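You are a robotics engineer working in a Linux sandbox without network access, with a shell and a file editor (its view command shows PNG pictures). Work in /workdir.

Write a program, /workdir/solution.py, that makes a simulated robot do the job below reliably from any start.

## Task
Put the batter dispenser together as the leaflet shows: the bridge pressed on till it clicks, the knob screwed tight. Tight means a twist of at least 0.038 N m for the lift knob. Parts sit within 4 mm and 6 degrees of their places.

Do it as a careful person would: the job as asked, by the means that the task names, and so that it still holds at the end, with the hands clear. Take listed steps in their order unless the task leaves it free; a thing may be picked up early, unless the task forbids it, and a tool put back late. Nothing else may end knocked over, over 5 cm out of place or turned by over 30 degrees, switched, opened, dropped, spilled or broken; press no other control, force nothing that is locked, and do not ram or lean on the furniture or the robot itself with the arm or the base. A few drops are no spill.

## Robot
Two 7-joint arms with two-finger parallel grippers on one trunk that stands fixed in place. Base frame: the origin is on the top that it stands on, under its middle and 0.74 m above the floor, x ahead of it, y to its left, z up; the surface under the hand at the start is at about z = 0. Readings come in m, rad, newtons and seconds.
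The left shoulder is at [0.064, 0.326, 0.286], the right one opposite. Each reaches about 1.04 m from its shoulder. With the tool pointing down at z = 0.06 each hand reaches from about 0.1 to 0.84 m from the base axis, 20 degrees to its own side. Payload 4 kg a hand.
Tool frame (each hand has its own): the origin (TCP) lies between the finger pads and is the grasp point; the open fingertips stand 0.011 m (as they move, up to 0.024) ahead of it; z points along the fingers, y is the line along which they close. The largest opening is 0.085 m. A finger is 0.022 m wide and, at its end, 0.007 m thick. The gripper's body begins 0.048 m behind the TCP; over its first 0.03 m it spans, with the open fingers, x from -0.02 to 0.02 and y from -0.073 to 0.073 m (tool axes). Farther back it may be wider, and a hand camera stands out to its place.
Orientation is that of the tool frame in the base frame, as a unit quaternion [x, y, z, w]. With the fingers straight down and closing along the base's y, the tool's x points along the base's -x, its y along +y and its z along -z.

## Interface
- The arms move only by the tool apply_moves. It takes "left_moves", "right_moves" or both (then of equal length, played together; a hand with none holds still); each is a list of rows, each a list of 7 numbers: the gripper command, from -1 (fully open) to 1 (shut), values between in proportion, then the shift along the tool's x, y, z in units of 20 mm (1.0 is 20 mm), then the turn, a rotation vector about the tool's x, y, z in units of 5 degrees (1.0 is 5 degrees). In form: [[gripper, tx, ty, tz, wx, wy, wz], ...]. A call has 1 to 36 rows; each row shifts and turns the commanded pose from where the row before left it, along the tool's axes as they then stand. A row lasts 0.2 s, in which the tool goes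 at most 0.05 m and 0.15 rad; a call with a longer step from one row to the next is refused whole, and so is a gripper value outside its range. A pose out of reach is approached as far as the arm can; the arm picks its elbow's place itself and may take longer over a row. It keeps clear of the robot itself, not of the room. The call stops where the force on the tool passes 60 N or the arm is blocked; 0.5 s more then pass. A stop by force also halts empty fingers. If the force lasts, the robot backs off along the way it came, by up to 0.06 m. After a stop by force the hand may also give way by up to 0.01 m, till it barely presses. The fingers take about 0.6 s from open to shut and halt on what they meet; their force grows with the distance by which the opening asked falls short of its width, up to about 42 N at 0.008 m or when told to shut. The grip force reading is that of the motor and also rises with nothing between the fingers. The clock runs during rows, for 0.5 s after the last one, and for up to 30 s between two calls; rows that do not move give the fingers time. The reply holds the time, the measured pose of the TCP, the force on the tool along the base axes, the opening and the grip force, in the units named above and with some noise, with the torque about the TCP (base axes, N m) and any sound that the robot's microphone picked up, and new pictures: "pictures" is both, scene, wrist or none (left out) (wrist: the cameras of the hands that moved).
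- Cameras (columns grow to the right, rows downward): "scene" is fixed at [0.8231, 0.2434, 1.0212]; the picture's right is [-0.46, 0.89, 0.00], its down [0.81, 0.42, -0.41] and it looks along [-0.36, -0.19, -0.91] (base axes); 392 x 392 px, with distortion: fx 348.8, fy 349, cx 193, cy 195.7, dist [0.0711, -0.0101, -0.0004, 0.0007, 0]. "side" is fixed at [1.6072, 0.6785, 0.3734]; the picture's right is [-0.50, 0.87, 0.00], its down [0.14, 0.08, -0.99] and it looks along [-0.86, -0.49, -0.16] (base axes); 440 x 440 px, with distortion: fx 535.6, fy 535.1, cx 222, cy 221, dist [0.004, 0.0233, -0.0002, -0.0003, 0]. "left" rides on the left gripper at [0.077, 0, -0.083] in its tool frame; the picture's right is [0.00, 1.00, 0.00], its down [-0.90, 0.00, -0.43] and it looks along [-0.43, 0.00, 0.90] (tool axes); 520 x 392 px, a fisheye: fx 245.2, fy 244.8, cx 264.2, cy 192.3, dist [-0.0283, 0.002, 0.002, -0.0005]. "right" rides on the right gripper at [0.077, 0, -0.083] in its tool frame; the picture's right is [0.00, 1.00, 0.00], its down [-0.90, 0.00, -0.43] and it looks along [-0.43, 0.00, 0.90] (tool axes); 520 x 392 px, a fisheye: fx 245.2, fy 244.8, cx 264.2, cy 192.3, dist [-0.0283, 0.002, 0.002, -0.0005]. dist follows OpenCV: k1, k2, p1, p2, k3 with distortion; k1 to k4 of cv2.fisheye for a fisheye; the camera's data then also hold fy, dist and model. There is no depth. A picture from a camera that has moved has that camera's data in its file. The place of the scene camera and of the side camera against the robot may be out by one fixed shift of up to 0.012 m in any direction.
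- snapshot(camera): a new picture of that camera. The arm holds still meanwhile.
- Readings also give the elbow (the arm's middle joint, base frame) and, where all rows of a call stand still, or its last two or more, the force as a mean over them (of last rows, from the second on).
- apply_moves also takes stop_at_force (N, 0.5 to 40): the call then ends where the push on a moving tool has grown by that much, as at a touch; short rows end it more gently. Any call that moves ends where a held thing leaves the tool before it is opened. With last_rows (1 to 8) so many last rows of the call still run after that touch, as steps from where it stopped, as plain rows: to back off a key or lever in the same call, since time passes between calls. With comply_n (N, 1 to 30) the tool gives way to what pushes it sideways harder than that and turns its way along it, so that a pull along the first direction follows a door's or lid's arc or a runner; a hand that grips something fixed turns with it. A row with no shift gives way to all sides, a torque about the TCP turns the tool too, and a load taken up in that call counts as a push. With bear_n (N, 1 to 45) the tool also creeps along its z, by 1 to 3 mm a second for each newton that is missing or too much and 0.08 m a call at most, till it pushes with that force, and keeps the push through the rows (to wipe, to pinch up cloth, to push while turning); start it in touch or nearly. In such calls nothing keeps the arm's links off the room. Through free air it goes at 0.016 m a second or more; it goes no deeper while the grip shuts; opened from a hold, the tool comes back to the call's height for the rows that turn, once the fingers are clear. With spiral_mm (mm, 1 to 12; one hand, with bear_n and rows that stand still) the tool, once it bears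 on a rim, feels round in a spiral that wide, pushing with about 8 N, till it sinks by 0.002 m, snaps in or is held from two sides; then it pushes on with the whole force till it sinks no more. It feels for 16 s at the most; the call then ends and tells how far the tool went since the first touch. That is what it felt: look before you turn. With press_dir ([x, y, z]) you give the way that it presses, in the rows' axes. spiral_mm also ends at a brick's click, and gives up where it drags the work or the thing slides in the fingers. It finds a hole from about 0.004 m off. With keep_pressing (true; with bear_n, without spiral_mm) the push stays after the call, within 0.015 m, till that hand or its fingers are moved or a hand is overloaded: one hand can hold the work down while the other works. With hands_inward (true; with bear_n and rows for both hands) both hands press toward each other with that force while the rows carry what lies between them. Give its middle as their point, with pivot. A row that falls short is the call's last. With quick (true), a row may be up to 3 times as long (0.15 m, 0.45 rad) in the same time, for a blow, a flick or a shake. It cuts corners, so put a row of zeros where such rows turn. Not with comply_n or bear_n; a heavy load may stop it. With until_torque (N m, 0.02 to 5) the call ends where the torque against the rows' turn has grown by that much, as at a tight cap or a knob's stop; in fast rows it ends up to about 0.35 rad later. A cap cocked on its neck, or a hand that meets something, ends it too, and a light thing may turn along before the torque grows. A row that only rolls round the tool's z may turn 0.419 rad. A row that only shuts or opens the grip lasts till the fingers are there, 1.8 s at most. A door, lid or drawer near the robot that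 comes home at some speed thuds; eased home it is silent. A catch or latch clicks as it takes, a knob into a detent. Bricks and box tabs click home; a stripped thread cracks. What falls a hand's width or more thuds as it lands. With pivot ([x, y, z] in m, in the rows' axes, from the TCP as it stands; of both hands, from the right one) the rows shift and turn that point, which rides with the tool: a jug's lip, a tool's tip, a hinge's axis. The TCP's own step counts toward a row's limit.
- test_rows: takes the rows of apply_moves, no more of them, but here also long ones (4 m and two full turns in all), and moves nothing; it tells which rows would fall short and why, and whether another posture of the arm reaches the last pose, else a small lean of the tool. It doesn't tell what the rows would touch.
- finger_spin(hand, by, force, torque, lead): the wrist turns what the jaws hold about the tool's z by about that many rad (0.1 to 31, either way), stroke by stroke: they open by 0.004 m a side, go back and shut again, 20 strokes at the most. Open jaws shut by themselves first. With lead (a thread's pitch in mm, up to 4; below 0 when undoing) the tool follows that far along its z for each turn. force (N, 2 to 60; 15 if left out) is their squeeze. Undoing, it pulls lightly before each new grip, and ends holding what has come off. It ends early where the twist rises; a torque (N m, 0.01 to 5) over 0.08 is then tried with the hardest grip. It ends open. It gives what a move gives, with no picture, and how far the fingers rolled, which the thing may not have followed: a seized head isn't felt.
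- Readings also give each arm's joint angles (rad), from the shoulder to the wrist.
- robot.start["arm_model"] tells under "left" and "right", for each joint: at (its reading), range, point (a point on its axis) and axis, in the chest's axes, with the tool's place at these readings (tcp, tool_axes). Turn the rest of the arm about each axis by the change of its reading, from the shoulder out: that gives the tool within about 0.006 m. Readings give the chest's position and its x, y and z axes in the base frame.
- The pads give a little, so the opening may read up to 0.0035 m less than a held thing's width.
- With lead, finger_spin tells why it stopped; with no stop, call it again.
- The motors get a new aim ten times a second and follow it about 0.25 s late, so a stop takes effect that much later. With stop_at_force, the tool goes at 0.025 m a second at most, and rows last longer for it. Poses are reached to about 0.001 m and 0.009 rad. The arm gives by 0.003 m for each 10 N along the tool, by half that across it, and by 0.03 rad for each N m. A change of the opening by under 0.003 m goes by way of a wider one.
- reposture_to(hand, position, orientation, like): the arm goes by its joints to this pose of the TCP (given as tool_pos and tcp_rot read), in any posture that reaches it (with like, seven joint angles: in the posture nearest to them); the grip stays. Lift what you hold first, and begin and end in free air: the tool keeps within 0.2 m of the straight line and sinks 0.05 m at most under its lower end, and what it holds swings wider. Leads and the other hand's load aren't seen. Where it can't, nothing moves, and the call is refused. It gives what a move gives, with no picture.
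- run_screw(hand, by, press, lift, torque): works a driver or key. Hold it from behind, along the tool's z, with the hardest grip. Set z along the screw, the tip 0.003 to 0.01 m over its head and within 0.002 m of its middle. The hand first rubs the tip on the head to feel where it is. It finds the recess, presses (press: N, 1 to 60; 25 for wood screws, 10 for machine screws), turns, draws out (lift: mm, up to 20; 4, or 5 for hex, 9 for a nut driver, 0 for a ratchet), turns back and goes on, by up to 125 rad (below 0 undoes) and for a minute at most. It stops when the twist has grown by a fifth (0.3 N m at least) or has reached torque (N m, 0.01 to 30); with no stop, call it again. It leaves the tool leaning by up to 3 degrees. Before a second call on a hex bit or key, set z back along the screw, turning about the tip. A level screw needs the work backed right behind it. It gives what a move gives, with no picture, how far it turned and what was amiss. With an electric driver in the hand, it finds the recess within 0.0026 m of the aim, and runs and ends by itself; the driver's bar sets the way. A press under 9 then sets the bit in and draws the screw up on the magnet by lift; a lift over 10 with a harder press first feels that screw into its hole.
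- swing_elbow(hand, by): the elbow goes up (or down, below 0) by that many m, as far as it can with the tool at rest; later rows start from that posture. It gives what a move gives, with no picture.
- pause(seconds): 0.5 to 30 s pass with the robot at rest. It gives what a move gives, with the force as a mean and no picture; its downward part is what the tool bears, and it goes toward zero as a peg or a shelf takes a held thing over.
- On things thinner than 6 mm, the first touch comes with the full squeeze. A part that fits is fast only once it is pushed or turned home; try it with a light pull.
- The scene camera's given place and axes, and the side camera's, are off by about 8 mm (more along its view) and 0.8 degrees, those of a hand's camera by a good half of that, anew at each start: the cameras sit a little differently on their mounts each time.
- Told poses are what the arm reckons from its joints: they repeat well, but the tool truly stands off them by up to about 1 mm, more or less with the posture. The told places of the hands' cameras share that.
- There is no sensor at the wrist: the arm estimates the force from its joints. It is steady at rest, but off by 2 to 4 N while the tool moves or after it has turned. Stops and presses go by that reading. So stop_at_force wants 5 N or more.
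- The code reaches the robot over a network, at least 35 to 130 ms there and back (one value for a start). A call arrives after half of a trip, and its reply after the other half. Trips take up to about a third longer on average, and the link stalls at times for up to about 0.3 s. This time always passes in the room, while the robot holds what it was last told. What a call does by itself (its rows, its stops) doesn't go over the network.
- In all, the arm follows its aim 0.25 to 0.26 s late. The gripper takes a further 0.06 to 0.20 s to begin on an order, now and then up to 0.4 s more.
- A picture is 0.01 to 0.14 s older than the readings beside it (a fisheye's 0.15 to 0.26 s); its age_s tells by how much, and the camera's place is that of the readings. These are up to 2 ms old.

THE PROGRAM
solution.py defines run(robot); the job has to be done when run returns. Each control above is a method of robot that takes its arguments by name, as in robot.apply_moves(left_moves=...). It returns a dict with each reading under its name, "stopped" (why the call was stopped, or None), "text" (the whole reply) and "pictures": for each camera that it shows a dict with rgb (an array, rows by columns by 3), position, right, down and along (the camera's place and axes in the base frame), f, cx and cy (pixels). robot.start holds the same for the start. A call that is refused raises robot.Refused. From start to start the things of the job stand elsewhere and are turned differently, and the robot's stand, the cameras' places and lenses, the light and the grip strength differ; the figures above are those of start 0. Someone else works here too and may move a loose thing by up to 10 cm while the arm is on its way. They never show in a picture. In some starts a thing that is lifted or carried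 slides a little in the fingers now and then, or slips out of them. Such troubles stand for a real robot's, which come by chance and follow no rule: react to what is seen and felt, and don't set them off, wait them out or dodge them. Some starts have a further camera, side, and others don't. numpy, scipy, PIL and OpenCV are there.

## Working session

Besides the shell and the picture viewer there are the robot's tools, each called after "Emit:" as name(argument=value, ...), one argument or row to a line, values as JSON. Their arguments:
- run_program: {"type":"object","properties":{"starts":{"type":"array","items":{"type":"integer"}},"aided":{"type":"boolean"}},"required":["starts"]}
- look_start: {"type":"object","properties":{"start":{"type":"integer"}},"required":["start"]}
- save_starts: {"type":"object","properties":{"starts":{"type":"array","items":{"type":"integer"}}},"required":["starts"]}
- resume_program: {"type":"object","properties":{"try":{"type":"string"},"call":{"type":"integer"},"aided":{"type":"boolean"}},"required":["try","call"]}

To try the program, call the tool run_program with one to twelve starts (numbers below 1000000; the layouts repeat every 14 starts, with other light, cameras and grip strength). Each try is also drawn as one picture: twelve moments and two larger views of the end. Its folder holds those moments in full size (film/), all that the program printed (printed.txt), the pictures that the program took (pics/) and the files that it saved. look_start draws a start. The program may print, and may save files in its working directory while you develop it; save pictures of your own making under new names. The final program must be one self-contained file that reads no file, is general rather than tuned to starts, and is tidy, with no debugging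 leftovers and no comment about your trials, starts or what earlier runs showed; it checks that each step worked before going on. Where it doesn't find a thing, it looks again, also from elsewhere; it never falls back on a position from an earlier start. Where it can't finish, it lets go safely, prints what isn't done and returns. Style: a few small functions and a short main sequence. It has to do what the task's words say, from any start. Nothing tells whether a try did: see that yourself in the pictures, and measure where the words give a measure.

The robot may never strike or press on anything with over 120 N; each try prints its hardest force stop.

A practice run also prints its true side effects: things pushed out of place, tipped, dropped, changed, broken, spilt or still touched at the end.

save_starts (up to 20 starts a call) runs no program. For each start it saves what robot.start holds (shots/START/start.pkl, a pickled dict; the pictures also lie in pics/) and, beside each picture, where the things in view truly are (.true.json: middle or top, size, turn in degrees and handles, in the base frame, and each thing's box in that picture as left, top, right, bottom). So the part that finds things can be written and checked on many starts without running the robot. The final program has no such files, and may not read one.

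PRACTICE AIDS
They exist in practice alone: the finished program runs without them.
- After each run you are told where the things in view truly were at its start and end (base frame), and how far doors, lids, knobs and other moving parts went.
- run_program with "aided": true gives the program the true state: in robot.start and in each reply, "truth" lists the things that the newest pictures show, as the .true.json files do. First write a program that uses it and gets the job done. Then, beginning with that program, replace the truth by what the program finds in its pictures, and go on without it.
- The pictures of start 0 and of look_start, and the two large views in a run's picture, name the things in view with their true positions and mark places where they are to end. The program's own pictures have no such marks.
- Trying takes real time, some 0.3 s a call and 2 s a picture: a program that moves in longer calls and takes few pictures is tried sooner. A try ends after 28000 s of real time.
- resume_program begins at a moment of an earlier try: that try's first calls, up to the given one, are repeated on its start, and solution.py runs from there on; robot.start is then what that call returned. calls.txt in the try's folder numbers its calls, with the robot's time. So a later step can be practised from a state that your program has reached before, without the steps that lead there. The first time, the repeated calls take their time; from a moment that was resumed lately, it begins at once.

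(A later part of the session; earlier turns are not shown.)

```bash
cd /workdir/dev; wc -l p1.py p2.py p3.py tail.py; cat p1.py
```

```text
  429 p1.py
  193 p2.py
  684 p3.py
  101 tail.py
 1407 total
"""Puts the batter dispenser together, guided by the two hand cameras."""
from contextlib import suppress
from dataclasses import dataclass, field
from itertools import product

import cv2
import numpy as np
from numpy.linalg import inv, norm
from scipy.spatial import Delaunay, cKDTree
from scipy.spatial.transform import Rotation

X, Y, Z = np.eye(3)
ROUND = np.arange(24) * np.pi / 12
RANDOM = np.random.default_rng(0)
AWKWARD, HOPELESS = 100, 300  # costs of a grip that is to be avoided, and of one that is never tried


class Trouble(Exception):
    """A step did not work out, and may be tried again."""


class Failure(Exception):
    """The job cannot go on."""


# ---------------------------------------------------------------- geometry

def pose(position=(0, 0, 0), rotation=(0, 0, 0)):
    T = np.eye(4)
    T[:3, :3] = Rotation.from_rotvec(rotation).as_matrix()
    T[:3, 3] = position
    return T


def turn(T):
    return Rotation.from_matrix(T[:3, :3]).as_rotvec()


def spin(angle):
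    c, s = np.cos(angle), np.sin(angle)
    return np.array([[c, -s, 0, 0], [s, c, 0, 0], [0, 0, 1, 0], [0, 0, 0, 1]])


def pitch(angle):
    c, s = np.cos(angle), np.sin(angle)
    return np.array([[c, 0, s, 0], [0, 1, 0, 0], [-s, 0, c, 0], [0, 0, 0, 1]])


def lifted(T, height):
    return pose(Z * height) @ T


def backed(T, distance):
    return T @ pose(-Z * distance)


def carry(T, points):
    return points @ T[:3, :3].T + T[:3, 3]


def between(start, end, steps):
    way = inv(start) @ end
    return [start @ pose(way[:3, 3] * f, turn(way) * f) for f in np.linspace(0, 1, steps + 1)]


def heading(T):
    return np.arctan2(T[1, 0] - T[0, 1], T[0, 0] + T[1, 1])


def lean(T):
    return np.arccos(np.clip(T[2, 2], -1, 1))


def unit(v):
    return v / (norm(v, axis=-1, keepdims=True) + 1e-12)


def tool(position, yaw, tilt=0.0):
    """Fingers down with the camera toward yaw; tilt swings them toward the camera's side."""
    return pose(position, Z * yaw) @ np.diag([1, -1, -1, 1]) @ pitch(tilt)


def pads(position, yaw, tilt=0.0):
    """The tool pose that has the middle of the finger pads at this position."""
    return tool(position, yaw, tilt) @ pose(-0.012 * Z)


def overhang(tilt):
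    """How far the fingers reach down below the middle of their pads."""
    return 0.012 * np.cos(tilt) + 0.011 * abs(np.sin(tilt))


def lying(height, degrees):
    return pose(Z * height) @ pitch(np.radians(degrees))


# ------------------------------------------------------------------- parts
# An edge is sampled as rows of: point, direction, and the normals of its two faces.

def line(p, q, first, second, step=0.006):
    p, q = np.array(p, float), np.array(q, float)
    n = max(3, int(norm(q - p) / step))
    points = p + np.outer((np.arange(n) + 1) / (n + 1), q - p)
    return np.stack(np.broadcast_arrays(points, unit(q - p), first, second), 1)


def circle(radius, z, side=1, face=1):
    n = int(np.clip(radius * 1600, 20, 56))
    a = np.arange(n) * 2 * np.pi / n
    out = np.c_[np.cos(a), np.sin(a), np.zeros(n)]
    return np.stack(np.broadcast_arrays(out * radius + Z * z, np.cross(Z, out), out * side, Z * face), 1)


def frame(hx, hy, z, y=0.0, side=1, face=1):
    half, middle = np.array([hx, hy, 0]), np.array([0, y, z])
    return np.concatenate([line(middle + (out - np.cross(Z, out)) * half, middle + (out + np.cross(Z, out)) * half,
                                out * side, Z * face, min(0.006, max(hx, hy) / 4.6)) for out in (X, Y, -X, -Y)])


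def box(hx, hy, low, high, y=0.0):
    corners = [line([i * hx, y + j * hy, low], [i * hx, y + j * hy, high], i * X, j * Y)
               for i in (-1, 1) for j in (-1, 1) if high - low > 0.015]
    return np.concatenate([frame(hx, hy, high, y), frame(hx, hy, low, y, face=-1), *corners])


def flanks(radius, low, high, eye):
    """The two outline edges of an upright cylinder as seen from eye."""
    toward = unit(eye * [1, 1, 0])
    away = np.arccos(min(1, radius / np.hypot(*eye[:2])))
    outs = [spin(a)[:3, :3] @ toward * radius for a in (-away, away)]
    return np.concatenate([line(out + Z * low, out + Z * high, toward, toward, 0.003) for out in outs])


@dataclass(eq=False, repr=False)
class Part:
    """A thing's shape and handling, in its own frame: origin under its axis, z up."""
    name: str
    lines: list
    tubes: list = field(default_factory=list)   # radius, low, high
    mouth: tuple = (0.0, -1.0)                  # radius and height of the opening of a vessel
    thin: bool = False                          # whether it hides no more of the table than its edges do
    rests: tuple = (lying(0, 0),)               # the ways it can lie on the table, most upright first
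    aliases: tuple = ()                         # other poses that have much the same outline
    spins: object = (0.0,)                      # turns that leave it looking the same
    grips: list = field(default_factory=list)   # y, lowest fingertip height, yaw of the hand
    tilts: tuple = (0, 15, 30, 45)
    waist: float = 0.0                          # height at which it is taken once it has tipped over
    width: float = 0.0
    pull: float = 0.02                          # how far it must rise to come free where it lies
    seat: float = 0.0                           # height of its foot in the finished dispenser

    def edges(self, eye=(0.3, 0, 0.3)):
        return np.concatenate(self.lines + [flanks(*tube, np.array(eye)) for tube in self.tubes])

    def shows(self, edges, eye):
        """Which of the edge samples can be seen from eye."""
        points, sight = edges[:, 0], unit(eye - edges[:, 0])

        def passes(radius, z):
            crossing = points + sight * ((z - points[:, 2]) / np.maximum(sight[:, 2], 1e-3))[:, None]
            return np.hypot(*crossing.T[:2]) < radius

        hidden = (points[:, 2] < self.mouth[1]) & (passes(*self.mouth) != (np.hypot(*points.T[:2]) < self.mouth[0]))
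        for radius, low, _ in self.tubes:
            hidden |= (points[:, 2] < low) & passes(radius, low)
        return (np.einsum("nij,nj->ni", edges[:, 2:], sight).max(1) > 0.03) & ~hidden

    def hides(self, T, grid):
        """Which points of a level grid the part hides from above."""
        points = carry(T, self.edges()[:, 0])[:, :2]
        if self.thin:
            return cKDTree(points).query(grid[..., :2], distance_upper_bound=0.01)[0] < 0.0035
        return Delaunay(np.r_[points, [T[:2, 3]]]).find_simplex(grid[..., :2]) >= 0

    def alike(self, T):
        return [T @ spin(angle) for angle in self.spins]

    def holds(self, T):
        """Tool poses, in its own frame, by which the part can be taken where it stands or lies."""
        if lean(T) < 0.7:
            return [pads([0, y, low + overhang(t)], yaw, t) for y, low, yaw in self.grips for t in np.radians(self.tilts)]
        rest = pitch(lean(T))
        floor = max(carry(rest, self.edges()[:, 0])[:, 2].min(), -T[2, 3])
        return [inv(rest) @ pads([x, y, max(z, floor + 0.001 + overhang(t))], yaw, t)
                for x, y, z in carry(rest, np.array([[0, grip[0], self.waist] for grip in self.grips]))
                for yaw in (0, np.pi) for t in np.radians((-35, -20, 0, 20, 45, 55))]


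POST = 0.080
STAND = Part("stand",
             [box(0.070, 0.085, 0.001, 0.010, 0.015), circle(0.0309, 0.016), circle(0.0253, 0.016, -1),
              box(0.0117, 0.0117, 0.012, 0.140, POST), frame(0.0052, 0.0052, 0.1785, POST)],
             aliases=tuple(pose(Y * 0.015, Z * angle) @ pose(Y * -0.015) for angle in ROUND[6::6]))
BLOCK = Part("block", [box(0.0649, 0.0298, 0, 0.026)], aliases=(spin(np.pi),))
POT = Part("pot", [circle(0.050, 0.020), circle(0.050, 0.075)])
CUP = Part("cup", [circle(0.0247, 0.030), circle(0.0247, 0, face=-1), circle(0.0238, 0.001, -1)], [(0.0247, 0, 0.030)],
           mouth=(0.0243, 0.030), rests=(lying(0, 0), lying(0.0247, 90), lying(0.030, 180)),
           spins=ROUND, grips=[(0, 0.008, 0)], waist=0.019, width=0.050, seat=0.012)
HOOP = Part("hoop",
            [circle(0.059, 0.010), circle(0.051, 0.010, -1), circle(0.059, 0.002, face=-1), circle(0.051, 0.002, -1, -1),
             box(0.014, 0.014, 0, 0.034, POST), frame(0.0074, 0.0074, 0.034, POST, -1)],
            thin=True, aliases=tuple(map(spin, (-0.4, -0.2, 0.2, 0.4))),
            grips=[(POST, 0.011, yaw) for yaw in ROUND[::6]], width=0.028, seat=0.140)
HOPPER = Part("hopper", [circle(0.051, 0.120), circle(0.049, 0.120, -1), circle(0.0576, 0.097),
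                         circle(0.013, 0.0205), circle(0.0055, 0.0205, -1)],
              mouth=(0.050, 0.120), rests=(lying(0, 0), lying(0.008, 63)), aliases=tuple(map(pose, 0.025 * np.array([X, Y, -X, -Y]))),
              spins=ROUND, grips=[(-0.050, 0.102, 0), (0.050, 0.102, 0)], tilts=(0, 15, 30, 45, 55),
              waist=0.117, width=0.005, pull=0.11, seat=0.053)
ROD = Part("rod", [circle(0.002, 0.176), circle(0.008, 0.078), circle(0.011, 0.019)],
           [(0.003, 0.038, 0.075), (0.003, 0.080, 0.175)],
           thin=True, rests=(lying(0.012, 93),),
           spins=ROUND, grips=[(0, 0.130, 0)], waist=0.145, width=0.006, pull=0.04, seat=0.057)
SPRING = Part("spring", [circle(0.006, 0.037), circle(0.006, 0, face=-1)], [(0.006, 0, 0.037)],
              rests=(lying(0, 0), lying(0.006, 90)),
              spins=ROUND, grips=[(0, 0.022, 0)], waist=0.026, width=0.012, pull=0.04, seat=0.135)
BRIDGE = Part("bridge", [frame(0.0557, 0.009, 0.016), circle(0.011, 0.027), circle(0.0033, 0.027, -1)], [(0.011, 0.016, 0.027)],
              spins=(0, np.pi), grips=[(0, 0.006, 0), (0, 0.0175, np.pi / 2)], width=0.021, seat=0.164)
KNOB = Part("knob", [circle(0.012, 0.028), circle(0.0147, 0.0244), circle(0.0147, 0.013, face=-1), circle(0.009, 0, face=-1)],
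            [(0.0147, 0.013, 0.0244)], rests=(lying(0, 0), lying(0.0147, 90), lying(0.028, 180)),
            spins=ROUND, grips=[(0, 0.010, 0)], waist=0.019, width=0.030, seat=0.231)
TIP = Part("rod's tip", [circle(0.0021, 0.176)], [(0.003, 0.138, 0.175)])
ORDER = (CUP, HOOP, HOPPER, ROD, SPRING, BRIDGE, KNOB)
ON_BLOCK = {KNOB: (0.042, 0, 0.026), SPRING: (0, 0, 0.026), ROD: (-0.042, 0, 0.008)}


# ------------------------------------------------------------------- robot

def beads(p, q, radius):
    """Spheres in a row, as x, y, z and radius."""
    n = int(norm(np.subtract(q, p)) / (0.8 * radius)) + 2
    return np.c_[np.linspace(p, q, n), np.full(n, radius)]


def gripper(opening):
    """Spheres that fill the hand, in the tool frame."""
    y = opening / 2 + 0.003
    return np.concatenate([
        *(beads([0, s * y, 0.013], [0, s * (y + 0.008), -0.025], 0.011) for s in (-1, 1)),
        beads([0, -0.045 - y / 6, -0.048], [0, 0.045 + y / 6, -0.048], 0.020), beads([0, -0.050, -0.080], [0, 0.050, -0.080], 0.022),
        beads([0, 0, -0.130], [0, 0, -0.310], 0.048), beads([0.085, 0, -0.100], [0.050, 0, -0.120], 0.025),
        beads([-0.045, 0, -0.100], [-0.040, 0, -0.110], 0.025), beads([0.060, -0.030, -0.150], [0.060, 0.030, -0.150], 0.018)])


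TRUNK = np.concatenate([box(0.105, 0.026, 0.090, 0.120)[:, 0] - 0.015 * X, line([0.02, 0, 0.12], [-0.13, 0, 0.74], X, X)[:, 0],
                        *(circle(0.055, z)[::2, 0] + [x, y, 0] for x, y, top in ((0, 0, 0.07), (0.06, 0.33, 0.3), (0.06, -0.33, 0.3))
                          for z in np.arange(0, top, 0.03))])
UPPER_ARM, FOREARM, WRIST = 0.4208, 0.3143, 0.3095
JOINT_ENDS = np.array([3.0, 2.15, 3.0, 2.48, 3.0, 2.0, 3.0])


def joint_triple(T, like, weight):
    """The turns about z, y and z that give T: of the two sets, the one whose (weighted) rolls are nearer to like."""
    return min(([np.arctan2(s * T[1, 2], s * T[0, 2]), s * lean(T), np.arctan2(s * T[2, 1], -s * T[2, 0])] for s in (1, -1)),
               key=lambda q: abs(q - like) @ [weight, 0, 1])


class Hand:
    def __init__(self, robot, name):
        self.robot, self.name, self.reply = robot, name, robot.start
        self.side = 1 if name == "left" else -1
        self.shoulder = np.array([0.06, 0.33 * self.side, 0.2857])
        self.signs = np.array([-self.side, 1, self.side, 1, self.side, 1, self.side])
        self.other = None
        self.room = 0.345             # how far to its side no wall can be in the arm's way
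        self.depth = 0.55             # and how far ahead
        self.command = -1.0
        self.mount = np.zeros(6)      # how the camera truly sits against its told place
        self.parked = False
        self.load = self.hold = None  # the part in the fingers, and the tool's pose in that part's frame
        self.said = ""                # the replies since the part was taken

    def call(self, control, **arguments):
        """Gives the robot an order for this hand; tells why it was stopped, if it was."""
        self.reply = getattr(self.robot, control)(**arguments)
        self.said += self.reply["text"]
        if self.load and (self.read("grip_width") < 0.5 * self.load.width or "left the tool" in self.reply["text"]):
            part, self.load = self.load, None
            raise Trouble(f"the {part.name} slipped out")
        if "on something outside" in self.reply["text"]:
            raise Trouble(f"the {self.name} arm met something")
        return self.reply["stopped"]

    def read(self, key):
        return np.array(self.reply[f"{self.name}_{key}"])

    @property
    def pose(self):
        return pose(self.read("tool_pos"), Rotation.from_quat(self.read("tcp_rot")).as_rotvec())

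    def posture(self, T, like=np.zeros(7)):
        """Joint angles for a tool pose with the elbow up; for a level tool, as high as the room at its side allows."""
        w = T[:3, 3] - WRIST * T[:3, 2] - self.shoulder
        bend = np.arccos(np.clip((w @ w - UPPER_ARM ** 2 - FOREARM ** 2) / (2 * UPPER_ARM * FOREARM), -1, 1))
        along = spin(np.arctan2(w[1], w[0])) @ pitch(np.arctan2(np.hypot(*w[:2]), w[2]))
        rise = pitch(-np.arctan2(FOREARM * np.sin(bend), UPPER_ARM + FOREARM * np.cos(bend)))
        for swivel in np.arange(0, 0.85, 0.05):
            upper = along @ spin(self.side * swivel) @ rise
            if T[2, 2] < -0.5 or self.side * (self.shoulder[1] + UPPER_ARM * upper[1, 2]) < self.room:
                break
        wrist, like = inv(upper @ pitch(bend)) @ T @ spin(np.pi), like * self.signs
        return self.signs * [*joint_triple(upper, like[:3], 0.5), bend, *joint_triple(wrist, like[4:], 1.5)]

    def frames(self, q):
        """The poses of the elbow, the wrist and the tool at these joint angles."""
        q = q * self.signs
        elbow = pose(self.shoulder) @ spin(q[0]) @ pitch(q[1]) @ spin(q[2]) @ pose(UPPER_ARM * Z)
        wrist = elbow @ pitch(q[3]) @ pose(FOREARM * Z)
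        return elbow, wrist, wrist @ spin(q[4]) @ pitch(q[5]) @ spin(q[6] + np.pi) @ pose(WRIST * Z)

    def limbs(self, q):
        """Points along the arm, from the shoulder to the back of the hand."""
        elbow, wrist, T = self.frames(q)
        joints = np.array([self.shoulder, elbow[:3, 3], wrist[:3, 3], carry(T, -0.15 * Z)])
        return np.linspace(joints[:-1], joints[1:], 8, axis=1).reshape(-1, 3)

    def bulge(self, T):
        """How far the arm sticks out, ahead and sideways, beyond both the hand and the room that is known."""
        farthest = (self.limbs(self.posture(T))[:, :2] * [1, self.side]).max(0)
        return farthest - np.maximum([self.depth, self.room], T[:2, 3] * [1, self.side])

    def strain(self, T):
        """Zero where the arm is at ease, large toward the ends of its joints and where it bulges."""
        q = abs(self.posture(T))
        over = [8 * (q[0] - 1.45), 0.7 - q[3], 2 * (q[3] - 2.25), q[4] - 2.5, 0.45 - q[5], 2 * (q[5] - 1.8),
                2 * (q[6] - 2.7), *(100 * self.bulge(T))]
        return 10 * np.maximum(over, 0).sum() + HOPELESS * (not 0.15 < q[3] < 2.5)

    def within_reach(self, T):
        """The pose, moved level and leaned till the elbow is not straight, folded or bulging, nor the wrist overbent."""
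        out = unit((T[:3, 3] - WRIST * T[:3, 2] - self.shoulder) * [1, 1, 0])
        for _ in range(60):
            _, shoulder, _, elbow, _, wrist, roll = self.posture(T)
            if not 0.45 < elbow < 2.4 or (shoulder < 0 and self.bulge(T)[1] > 0.005):
                T = pose(out * 0.01 * np.sign(elbow - 1)) @ T
            elif abs(wrist) > 1.96:
                T = T @ spin(-self.side * roll) @ pitch(0.03 * np.sign(wrist)) @ spin(self.side * roll)
            else:
                break
        return T

    def play(self, steps, **options):
        """Runs steps, each a pose relative to the last; tells why they were stopped, if they were."""
        rows = [[self.command, *(T[:3, 3] / 0.02).tolist(), *(np.degrees(turn(T)) / 5).tolist()] for T in steps]
        for i in range(0, len(rows), 36):
            if self.call("apply_moves", **{f"{self.name}_moves": rows[i:i + 36]}, **options):
                break
        return self.reply["stopped"]

    def move(self, T, step=0.03, **options):
        """Goes straight to a pose, in steps of at most this length."""
        way = inv(self.pose) @ T
        path = between(self.pose, T, int(max(norm(way[:3, 3]) / step, norm(turn(way)) / 0.13)) + 1)
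        return self.play([inv(a) @ b for a, b in zip(path, path[1:])], **options)

    def settle(self, T):
        """Takes out what is left of the way to a pose."""
        for _ in range(2):
            if norm((self.pose - T)[:3, 3]) > 0.0004:
                self.move(T)

    def grip(self, opening):
        self.command = float(np.clip(1 - 2 * opening / 0.085, -1, 1))
        self.play([pose()])
        return float(self.read("grip_width"))

    def route(self, goal):
        """Postures that lead to the goal, bent so that the arm keeps in the known room, high, and off the robot."""
        start = self.read("joint angles")
        robot = cKDTree(np.r_[TRUNK[TRUNK[:, 2] > 0.3], self.other.limbs(self.other.read("joint angles"))])

        def excess(q):
            points = np.r_[self.limbs(q)[4:], self.frames(q)[2][None, :3, 3]]
            x, y, z = points.T
            return np.array([x.max() - self.depth, (y * self.side).max() - self.room, -0.15 - x.min(),
                             0.42 + 0.13 * bool(self.load) - z.min(), 0.2 - robot.query(points)[0].min()])

        allowed = np.max([np.zeros(5), excess(start), excess(goal)], 0) + 0.01
        bends = RANDOM.normal(0, 0.4, (150, 7)) * np.linspace(0, 1.5, 150)[:, None]
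        along = np.linspace(0, 1, 17)[:, None]
        routes = np.clip(start + along * (goal - start) + bends[:, None] * np.sin(np.pi * along), -JOINT_ENDS, JOINT_ENDS)
        best = np.inf, routes[0]
        for bend, route in zip(bends, routes):
            if 0.02 * norm(bend) < best[0]:
                cost = 0.02 * norm(bend) + np.maximum(np.max([excess(q) for q in route], 0) - allowed, 0).sum()
                best = min(best, (cost, route), key=lambda choice: choice[0])
        return best[1]

    def hop(self, route, T):
        """Follows a route of postures to a pose, in pieces that are near enough to straight."""
        tips = np.array([self.frames(q)[2][:3, 3] for q in route])
        plain = np.array([self.frames(q)[2][:3, 3] for q in np.linspace(route[0], route[-1], len(route))])
        straight = np.linspace(tips[0], tips[-1], len(route))
        if len(route) > 2 and (abs(route - np.linspace(route[0], route[-1], len(route))).max() > 0.1
                               or norm(plain - straight, axis=1).max() > 0.14 or plain[:, 2].min() < straight[:, 2].min() - 0.03):
            half = len(route) // 2
            self.hop(route[:half + 1], self.frames(route[half])[2])
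            self.hop(route[half:], T)
        else:
            self.call("reposture_to", hand=self.name, position=T[:3, 3].tolist(), like=route[-1].tolist(),
                      orientation=Rotation.from_matrix(T[:3, :3]).as_quat().tolist())

    def swing(self, T, onward=None):
        """Goes by the joints to a pose in free air, in a posture that suits the onward pose."""
        self.parked = False
        for _ in range(3):
            with suppress(self.robot.Refused):
                return self.hop(self.route(self.posture(T, self.posture(T if onward is None else onward))), T)
            self.move(self.within_reach(lifted(self.pose, 0.05)))
        raise Trouble(f"the {self.name} arm found no way")

    def rise(self, height):
        if self.pose[2, 3] < height - 0.01:
            self.move(self.within_reach(lifted(self.pose, height - self.pose[2, 3])))

    def travel(self, T, height=0.32):
        """Goes to a pose over everything that stands on the table."""
        self.rise(height)
        self.swing(self.within_reach(lifted(T, max(0, height - T[2, 3]))), T)
        return self.move(T, stop_at_force=12)

    def park(self):
        if not self.parked:
            self.rise(0.32)
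            self.swing(tool([0.44, 0.30 * self.side, 0.88], 0, 1.2))
            self.parked = True

    def look(self):
        self.call("pause", seconds=0.5)
        return View(self, self.robot.snapshot(camera=self.name)["pictures"][self.name])
```

```bash
cd /workdir/dev; cat p2.py; cat tail.py; cat build.sh
```

```text
# ------------------------------------------------------------------ vision

def sample(image, pixels, outside=0.0):
    pixels = pixels.astype(np.float32)
    return cv2.remap(image, pixels[..., 0], pixels[..., 1], cv2.INTER_LINEAR, borderValue=(outside,) * 3)


def chroma(image):
    return image / (image.sum(-1, keepdims=True) + 1e-3) - 1 / 3


class View:
    """One picture of a hand camera, with a mask of the pixels that the hand does not cover."""

    def __init__(self, hand, picture):
        self.hand, self.lens, self.tool = hand, picture, hand.pose
        axes = np.array([picture["right"], picture["down"], picture["along"]]).T
        self.told = pose(picture["position"], Rotation.from_matrix(axes).as_rotvec())
        self.image = cv2.GaussianBlur(picture["rgb"].astype(np.float32), (0, 0), 0.7)
        rows, columns = np.indices(self.image.shape[:2])
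        self.clear = np.uint8((np.hypot(columns - picture["cx"], rows - picture["cy"]) < 0.98 * picture["f"]))
        self.clear[:3] = self.clear[-3:] = 0
        self.grain = 2 + 2 * np.median(norm(np.diff(self.image, axis=1), axis=2)[self.clear[:, 1:] > 0])
        y = hand.read("grip_width") / 2
        for side in (-1, 1):
            for corners in ([(y, 0.024), (y + 0.008, 0.024), (y, -0.020), (y + 0.016, -0.020)],
                            [(y, -0.016), (y + 0.022, -0.012), (0.005, -0.055), (0.075, -0.055)],
                            [(0, -0.045), (0.075, -0.055), (0, -0.080), (0.075, -0.080)]):
                points = [(x * (0.012 if z > -0.03 else 0.022), side * v, z) for v, z in corners for x in (-1, 1)]
                self.clear = self.without(carry(self.tool, np.array(points)), self.clear)
        self.free = self.clear        # less what the hand holds
        self.known = np.zeros_like(self.clear)  # the edges of other things than the one that is sought

    def camera(self, change=np.zeros(6)):
        mount = self.hand.mount + change
        return self.told @ pose(mount[:3], mount[3:])

    def project(self, points, camera=None):
        camera = self.camera() if camera is None else camera
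        p = (points - camera[:3, 3]) @ camera[:3, :3]
        angle = np.arctan2(np.hypot(p[..., 0], p[..., 1]), p[..., 2])
        radius = angle * np.polyval([*self.lens["dist"][::-1], 1], angle ** 2)
        return unit(p[..., :2]) * radius[..., None] * [self.lens["f"], self.lens["fy"]] + [self.lens["cx"], self.lens["cy"]]

    def without(self, points, mask):
        """The mask less what a body with these corner points covers."""
        hull = cv2.convexHull(np.int32(self.project(points).round()))
        return cv2.polylines(cv2.fillConvexPoly(mask.copy(), hull, 0), [hull], True, 0, 3)

    def slopes(self, pixels, normals, offsets):
        """How steeply the colour changes across each edge sample, at these offsets from it."""
        spots = pixels[:, None] + offsets[:, None] * normals[:, None]
        step = 0.5 * normals[:, None]
        return norm(sample(self.image, spots + step) - sample(self.image, spots - step), axis=2) / self.grain


def ground(middle, half, step):
    return np.stack(np.meshgrid(*(c + np.arange(-half, half + step / 2, step) for c in middle[:2]), [0.0], indexing="ij"), -1)[:, :, 0]


def top_view(views, grid):
    """For each view: the chroma at the grid's points, and how well the view shows them."""
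    colours, weights = [], []
    for view in views:
        pixels, sight = view.project(grid), view.camera()[:3, 3] - grid
        colours.append(chroma(sample(view.image, pixels)))
        weights.append(sample(view.clear, pixels) * np.maximum(sight[..., 2], 0) / norm(sight, axis=-1) ** 2)
    return np.array(colours), np.array(weights)


def bare_colour(views):
    """The chroma of the table: the commonest tint in front of the robot that is not grey."""
    colours, weights = top_view(views, ground([0.3, 0], 0.25, 0.01))
    tints = colours[(weights > 0) & (norm(colours, axis=-1) > 0.04)]
    return np.median(tints[unit(tints) @ unit(np.median(tints, axis=0)) > 0.9], axis=0)


def cover(views, grid, table):
    """For each view: how unlike the bare table the grid's points look (0 to 1), and the weight of that."""
    colours, weights = top_view(views, grid)
    return np.clip(1.8 - 2.5 * colours @ table / (table @ table), 0, 1), weights


def outlines(part, rest, views, table, middle, half, count):
    """The poses at which the outline of the part, so resting, best matches what covers the table, best first."""
    step = 0.004
    points = carry(rest, part.edges()[:, 0])
    rest = pose(-points.mean(0) * [1, 1, 0] * (lean(rest) > 0)) @ rest
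    grid = ground(middle, half + 0.12, step) + Z * np.median(points[:, 2])
    covered, weights = cover(views, grid, table)
    covered = np.float32(((covered * weights).sum(0) + 0.05) / (weights.sum(0) + 0.1))
    patch = ground([0, 0], 0.152, step)
    yaws = np.arange(0, 2 * np.pi, np.pi / 24 if has_heading(part, rest) else 7)
    scores = []
    for yaw in yaws:
        inside = np.float32(part.hides(spin(yaw) @ rest, patch))
        blurred, wider = (cv2.dilate(inside, cv2.getStructuringElement(cv2.MORPH_ELLIPSE, (n, n)))
                          for n in ((3, 7) if part.thin else (5, 13)))
        around = wider - blurred
        scores.append(cv2.filter2D(covered, -1, inside / inside.sum() - (3 if part.thin else 1) * around / around.sum()))
    best, choice = np.max(scores, 0), np.argmax(scores, 0)
    best[abs(grid - middle)[..., :2].max(-1) > half] = -1
    found = []
    for _ in range(count):
        cell = np.unravel_index(best.argmax(), best.shape)
        found.append((best[cell], pose(grid[cell] * [1, 1, 0], Z * yaws[choice[cell]]) @ rest))
        best[norm(grid - grid[cell], axis=-1) < 0.05] = -1
    return found


def has_heading(part, T):
    """Whether a turn about the vertical changes how the part looks."""
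    return len(part.spins) < 3 or abs(T[2, 2]) < 0.8


def trace(view, layers, T, spread, mask):
    """The visible edge samples of layered parts at pose T: pixels, normals, and the pixel shift per unknown."""
    camera, rows = view.camera(), []
    for part, place in layers[::-1]:
        eye = carry(inv(T @ place), camera[:3, 3])
        edges = part.edges(eye)
        points = carry(place, edges[:, 0])
        shown = part.shows(edges, eye) & (sample(mask, view.project(carry(T, points))[None])[0] > 0)
        rows.append(np.stack([points, points + 1e-4 * edges[:, 1] @ place[:3, :3].T], 1)[shown])
        mask = view.without(carry(T, points), mask)
    points = np.concatenate(rows)
    pixels, ahead = np.moveaxis(view.project(carry(T, points)), 1, 0)
    normals = unit(ahead - pixels)[:, ::-1] * [1, -1]
    shifts = [view.project(carry(T @ pose(d[:3], d[3:6]), points[:, 0]), view.camera(d[6:])) - pixels
              for d in 1e-3 * np.diag(spread)[spread > 0]]
    return pixels, normals, 1e3 * np.einsum("knj,nj->nk", shifts, normals)


def fit(views, layers, T, spread, carried=False):
    """Moves a pose till the parts' edges lie on those of the pictures.

    spread tells how far off it may be: its shift and turn, then (to calibrate) those of the camera.
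    A carried pose is one in the tool frame. Gives the pose and the share of edges that were found.
    """
    attitude = pose(rotation=turn(T))
    T, layers = pose(T[:3, 3]), [(part, attitude @ place) for part, place in layers]
    spread = np.pad(np.array(spread, float), (0, 12 - len(spread)))
    total, random = np.zeros(np.count_nonzero(spread)), np.random.default_rng(0)
    for stage, reach in enumerate((16, 8, 2.5, 2, 1.5, 1.5)):
        offsets = np.arange(-reach, reach + 0.1, 0.5)
        slopes, shifts, known = [], [], []
        for view in views:
            pixels, normals, shift = trace(view, layers, view.tool @ T if carried else T, spread,
                                           view.clear if carried else view.free)
            if len(pixels):
                slopes.append(view.slopes(pixels, normals, offsets))
                shifts.append(shift)
                known.append(sample(view.known, pixels[None])[0])
        if sum(map(len, slopes)) < 12:
            return T @ attitude, 0.0
        slopes, shifts = np.concatenate(slopes), np.concatenate(shifts)
        if stage < 2:
            step = best_trial(slopes, shifts, total, 0.3 ** stage, random)
        else:
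            step, hits = least_squares(slopes, shifts, total, offsets)
        total += step
        change = np.zeros(12)
        change[spread > 0] = step * spread[spread > 0]
        T = T @ pose(change[:3], change[3:6])
        views[0].hand.mount += change[6:]
    return T @ attitude, np.mean(hits * (1 - 0.6 * np.concatenate(known)))


def best_trial(slopes, shifts, total, width, random):
    """The step, out of ever narrower random draws, that puts the most edge under the samples."""
    strength = np.float32(slopes ** 2 / (slopes ** 2 + 4))
    best, scatter = np.zeros(len(total)), width * np.eye(len(total))
    for blur in (2.5, 1.5, 1):
        soft = cv2.GaussianBlur(strength, (0, 1), blur)
        trials = best + np.r_[[0 * best], random.normal(size=(1500, len(best))) @ scatter]
        columns = np.clip(2 * trials @ shifts.T + slopes.shape[1] / 2, 0, slopes.shape[1] - 1).astype(int)
        merit = soft[np.arange(len(soft)), columns].mean(1) - 0.004 * ((total + trials) ** 2).sum(1)
        ranked = trials[np.argsort(-merit)]
        best, scatter = ranked[0], np.linalg.cholesky(np.cov(ranked[:60].T) + 1e-6 * np.eye(len(best))).T
    return best


def least_squares(slopes, shifts, total, offsets):
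    """The step that draws each sample to its nearest edge, and which samples lie on one."""
    before, here, after = slopes[:, :-2], slopes[:, 1:-1], slopes[:, 2:]
    places = offsets[1:-1] + 0.25 * (before - after) / np.minimum(before - 2 * here + after, -1e-6)
    weights = ((here >= before) & (here > after)) * np.clip(here - 0.7, 0, 2) / 2 / (1 + (2.5 * places / offsets[-1]) ** 2)
    nearest = np.arange(len(slopes)), weights.argmax(1)
    weight, place = weights[nearest], places[nearest]
    step = np.linalg.solve(shifts.T @ (shifts * weight[:, None]) + np.eye(len(total)), shifts.T @ (weight * place) - total)
    return step, weight > 0.1


# ======== development only ========
import pickle, time, collections
CLOCK = collections.Counter(last=time.time())
np.set_printoptions(precision=4, suppress=True, linewidth=170)
TRACE = []; DROP = []; DROPS = {}; LOG = []; TRUE = {}; TAG = ['']
NAMES = dict(stand='stand', cup='cup', bracket='hoop', hopper='hopper', rod='rod', spring='spring', bridge='bridge', knob='knob', block='block', leaflet='leaflet', pot='pot')
def _truth(r):
    for t in r.get('truth') or []:
        n = NAMES.get(t['name'].split()[-1])
        if n: TRUE[n] = t
def true_pose(n):
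    t = TRUE[n]
    return pose([*t['centre'][:2], t['foot_top_z'][0]], Z * np.radians(t['yaw'])) @ pose(Y * dict(stand=-.015, hoop=-.0175).get(n, 0))
import builtins
_out = open('dev.txt', 'w')
def say(*a): builtins.print(*a, file=_out, flush=True)
class Spy:
    def __init__(s, robot): s._r = robot; s.start = robot.start; s.Refused = robot.Refused; _truth(robot.start); s.last = None; s.n = 0
    def __getattr__(s, k):
        f = getattr(s._r, k)
        def call(**kw):
            t0 = time.time(); CLOCK['cpu'] += t0 - CLOCK['last']
            try: r = f(**kw)
            except s._r.Refused as e:
                say('   REFUSED', k, TAG[0], str(e)[:150], {a: np.round(b, 2) for a, b in kw.items() if a in ('position', 'like')}, s.last[kw.get('hand', 'left') + '_joint angles']); raise
            if k in ('apply_moves', 'reposture_to') and DROP:
                DROP[0] -= 1
                if DROP[0] == 0:
                    key = DROP[1] + '_moves'; DROP.clear(); s.n += 2
                    s._r.apply_moves(**{key: [[-1, 0, 0, 0, 0, 0, 0]]}); r = s._r.apply_moves(**{key: [[1, 0, 0, 0, 0, 0, 0]]}); say('   INJECTED DROP', r[key[:-5] + 'tool_pos'])
            TRACE.append((s.n + 1, k, kw, {a: b for a, b in r.items() if a != 'pictures'}))
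            s.n += 1; _truth(r); CLOCK['last'] = time.time(); kind = k + ' ' + ' '.join(a for a in kw if a in ('stop_at_force', 'bear_n')); CLOCK[kind] += time.time() - t0; CLOCK[kind + ' n'] += 1
            if k == 'snapshot' and kw['camera'] != 'scene':
                LOG.append((TAG[0], kw['camera'], r['pictures'][kw['camera']], {a: b for a, b in s.last.items() if a not in ('pictures', 'text')}, dict(TRUE)))
            elif k != 'snapshot':
                s.last = r
                extra = [l for l in r['text'].split('\n') if not l.startswith(('left_', 'right_', 'chest', 't:', 'left joints', 'right joints', 'stops so far', 'hardest press'))]
                if extra: say('   #%d %.0fs' % (s.n, r['t']), k, TAG[0], ' | '.join(extra)[:230])
            return r
        return call
def _err(T, part):
    n = part.name
    if n not in TRUE: return '?'
    if TRUE[n].get('tilt', 0) > 10:
        return 'ERR%s lean %.0f/%s' % ((1000 * (carry(T, Z * part.edges()[:, 0, 2].max() / 2) - TRUE[n]['centre'])).round(0), np.degrees(lean(T)), TRUE[n]['tilt'])
    U = true_pose(n); a = np.degrees(heading(T) - heading(U)); m = 360 / len(part.spins)
    h = (TRUE[n]['foot_top_z'][1] - TRUE[n]['foot_top_z'][0]) / 2 * (part not in (STAND, HOOP, BLOCK))
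    d = 1000 * (carry(T, Z * h) - carry(U, Z * h))
    return 'err(%.1f %.1f %.1f%s) tilt %.1f/%s' % (*d, ' %.1fd' % ((a + m / 2) % m - m / 2) if m > 100 else '', np.degrees(np.arccos(min(1, T[2, 2]))), TRUE[n].get('tilt'))
def note(tag, part, *a):
    TAG[0] = tag + ' ' + part.name
    if tag == 'plan':
        c = min(a[0], key=lambda c: c[0]); say('\nplan', part.name, c[1].name, 'cost %.1f tilt %.0f' % (c[0], np.degrees(np.arccos(-.99999 * c[2][2, 2]))))
    elif isinstance(a[0], Hand):
        h = a[0]; t = TRUE.get(part.name, {})
        if tag == 'gripped' and DROPS.get(part.name): DROP[:] = [DROPS[part.name].pop(0), h.name]
        say('%s %s #%d %.0fs' % (tag, part.name, SPY[0].n, h.reply['t']), h.name[0], h.read('tool_pos'), 'F', h.read('force'), 'M %.3f' % h.read('wrist_torque')[2], 'w', h.read('grip_width'), h.read('grasp_force'), 'true', t.get('centre'), t.get('foot_top_z'), t.get('yaw'), t.get('tilt'), *(('off', (1000 * (h.pose - a[1])[:3, 3]).round(1)) if len(a) > 1 else ()))
    else:
        say('%s %s #%d v%d' % (tag, part.name, SPY[0].n, len(LOG) - 1), '%.2f' % a[1], _err(a[0], part), *(('d', (1000 * (a[2][:3, 3] - Z * .012)).round(1), np.degrees(turn(a[2])).round(1)) if len(a) > 2 else ()))
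        NOTES.append((tag, part.name, len(LOG) - 1, a))
NOTES = []; SPY = []
PARTS = {p.name: p for p in (POT, STAND, BLOCK, CUP, HOOP, HOPPER, ROD, SPRING, BRIDGE, KNOB)}
STATES = {}; STOP = None
def print(*a): say('PRINT', *a); builtins.print(*a)
_recover = recover; _persevere = persevere; NOW = [None]
def recover(bench):
    say('   truth', TRUE.get(NOW[0])); _recover(bench); say('   truth', TRUE.get(NOW[0]))
def persevere(bench, step, *a):
    name = NOW[0] = a[0].name if a else step.__name__
    STATES[name] = dict(call=SPY[0].n, at={p.name: T for p, T in bench.at.items()}, riders={b.name: {p.name: T for p, T in r.items()} for b, r in bench.riders.items()},
        table=bench.table, clutter=np.array(bench.clutter.data), hands=[(h.mount.copy(), h.parked, h.command, h.room, h.depth) for h in bench.hands])
    say('== %s from call %d' % (name, SPY[0].n))
    if name == STOP: raise SystemError('dev stop')
    return _persevere(bench, step, *a)
def restore(robot, run_, name):
    st = pickle.load(open('/workdir/runs/%s/states.pkl' % run_, 'rb'))[name]; robot.n = st['call']
    bench = Bench(robot); bench.at = {PARTS[n]: T for n, T in st['at'].items()}; bench.table = st['table']; bench.clutter = cKDTree(st['clutter'])
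    bench.riders = {PARTS[b]: {PARTS[n]: T for n, T in r.items()} for b, r in st['riders'].items()}
    for h, s in zip(bench.hands, st['hands']): h.mount, h.parked, h.command, h.room, h.depth = (*s, 1.0)[:5]
    return bench
def resume(robot, run_, name):
    bench = restore(robot, run_, name)
    for part in ORDER[ORDER.index(PARTS[name]):] if name in PARTS else (): persevere(bench, mount, part)
    if name != 'square_up': persevere(bench, screw)
    persevere(bench, square_up)
    for hand in bench.hands: hand.park()
_run = run
def run(robot):
    SPY.append(Spy(robot)); t00 = time.time()
    if 'ANY' in DROPS:
        r = np.random.default_rng(int(robot.start['pictures']['scene']['rgb'].sum())); n = DROPS.pop('ANY')
        for name in r.choice(n[1:], n[0], replace=False): DROPS[str(name)] = [int(r.integers(2, 9))]
        say('drops', DROPS)
    try: resume(SPY[0], *RESUME) if RESUME else _run(SPY[0])
    except Exception as e:
        import traceback; say(traceback.format_exc()[-1200:]); say({n: (t['centre'], t['foot_top_z'], t['yaw'], t.get('tilt')) for n, t in TRUE.items()})
    finally:
        say('END #%d %.0fs cpu %.0f real %.0f' % (SPY[0].n, SPY[0].last['t'], CLOCK['cpu'], time.time() - t00), {k: round(v) for k, v in CLOCK.items() if k != 'last'})
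        for n, o in (('log', LOG), ('notes', NOTES), ('states', STATES), ('trace', TRACE)): pickle.dump(o, open(n + '.pkl', 'wb'))
cd /workdir/dev && cat p1.py p2.py p3.py tail.py > ../solution.py && echo "RESUME = ${1:-None}; ${2:-pass}" >> ../solution.py && python -B -c "import ast;ast.parse(open('../solution.py').read())"
```

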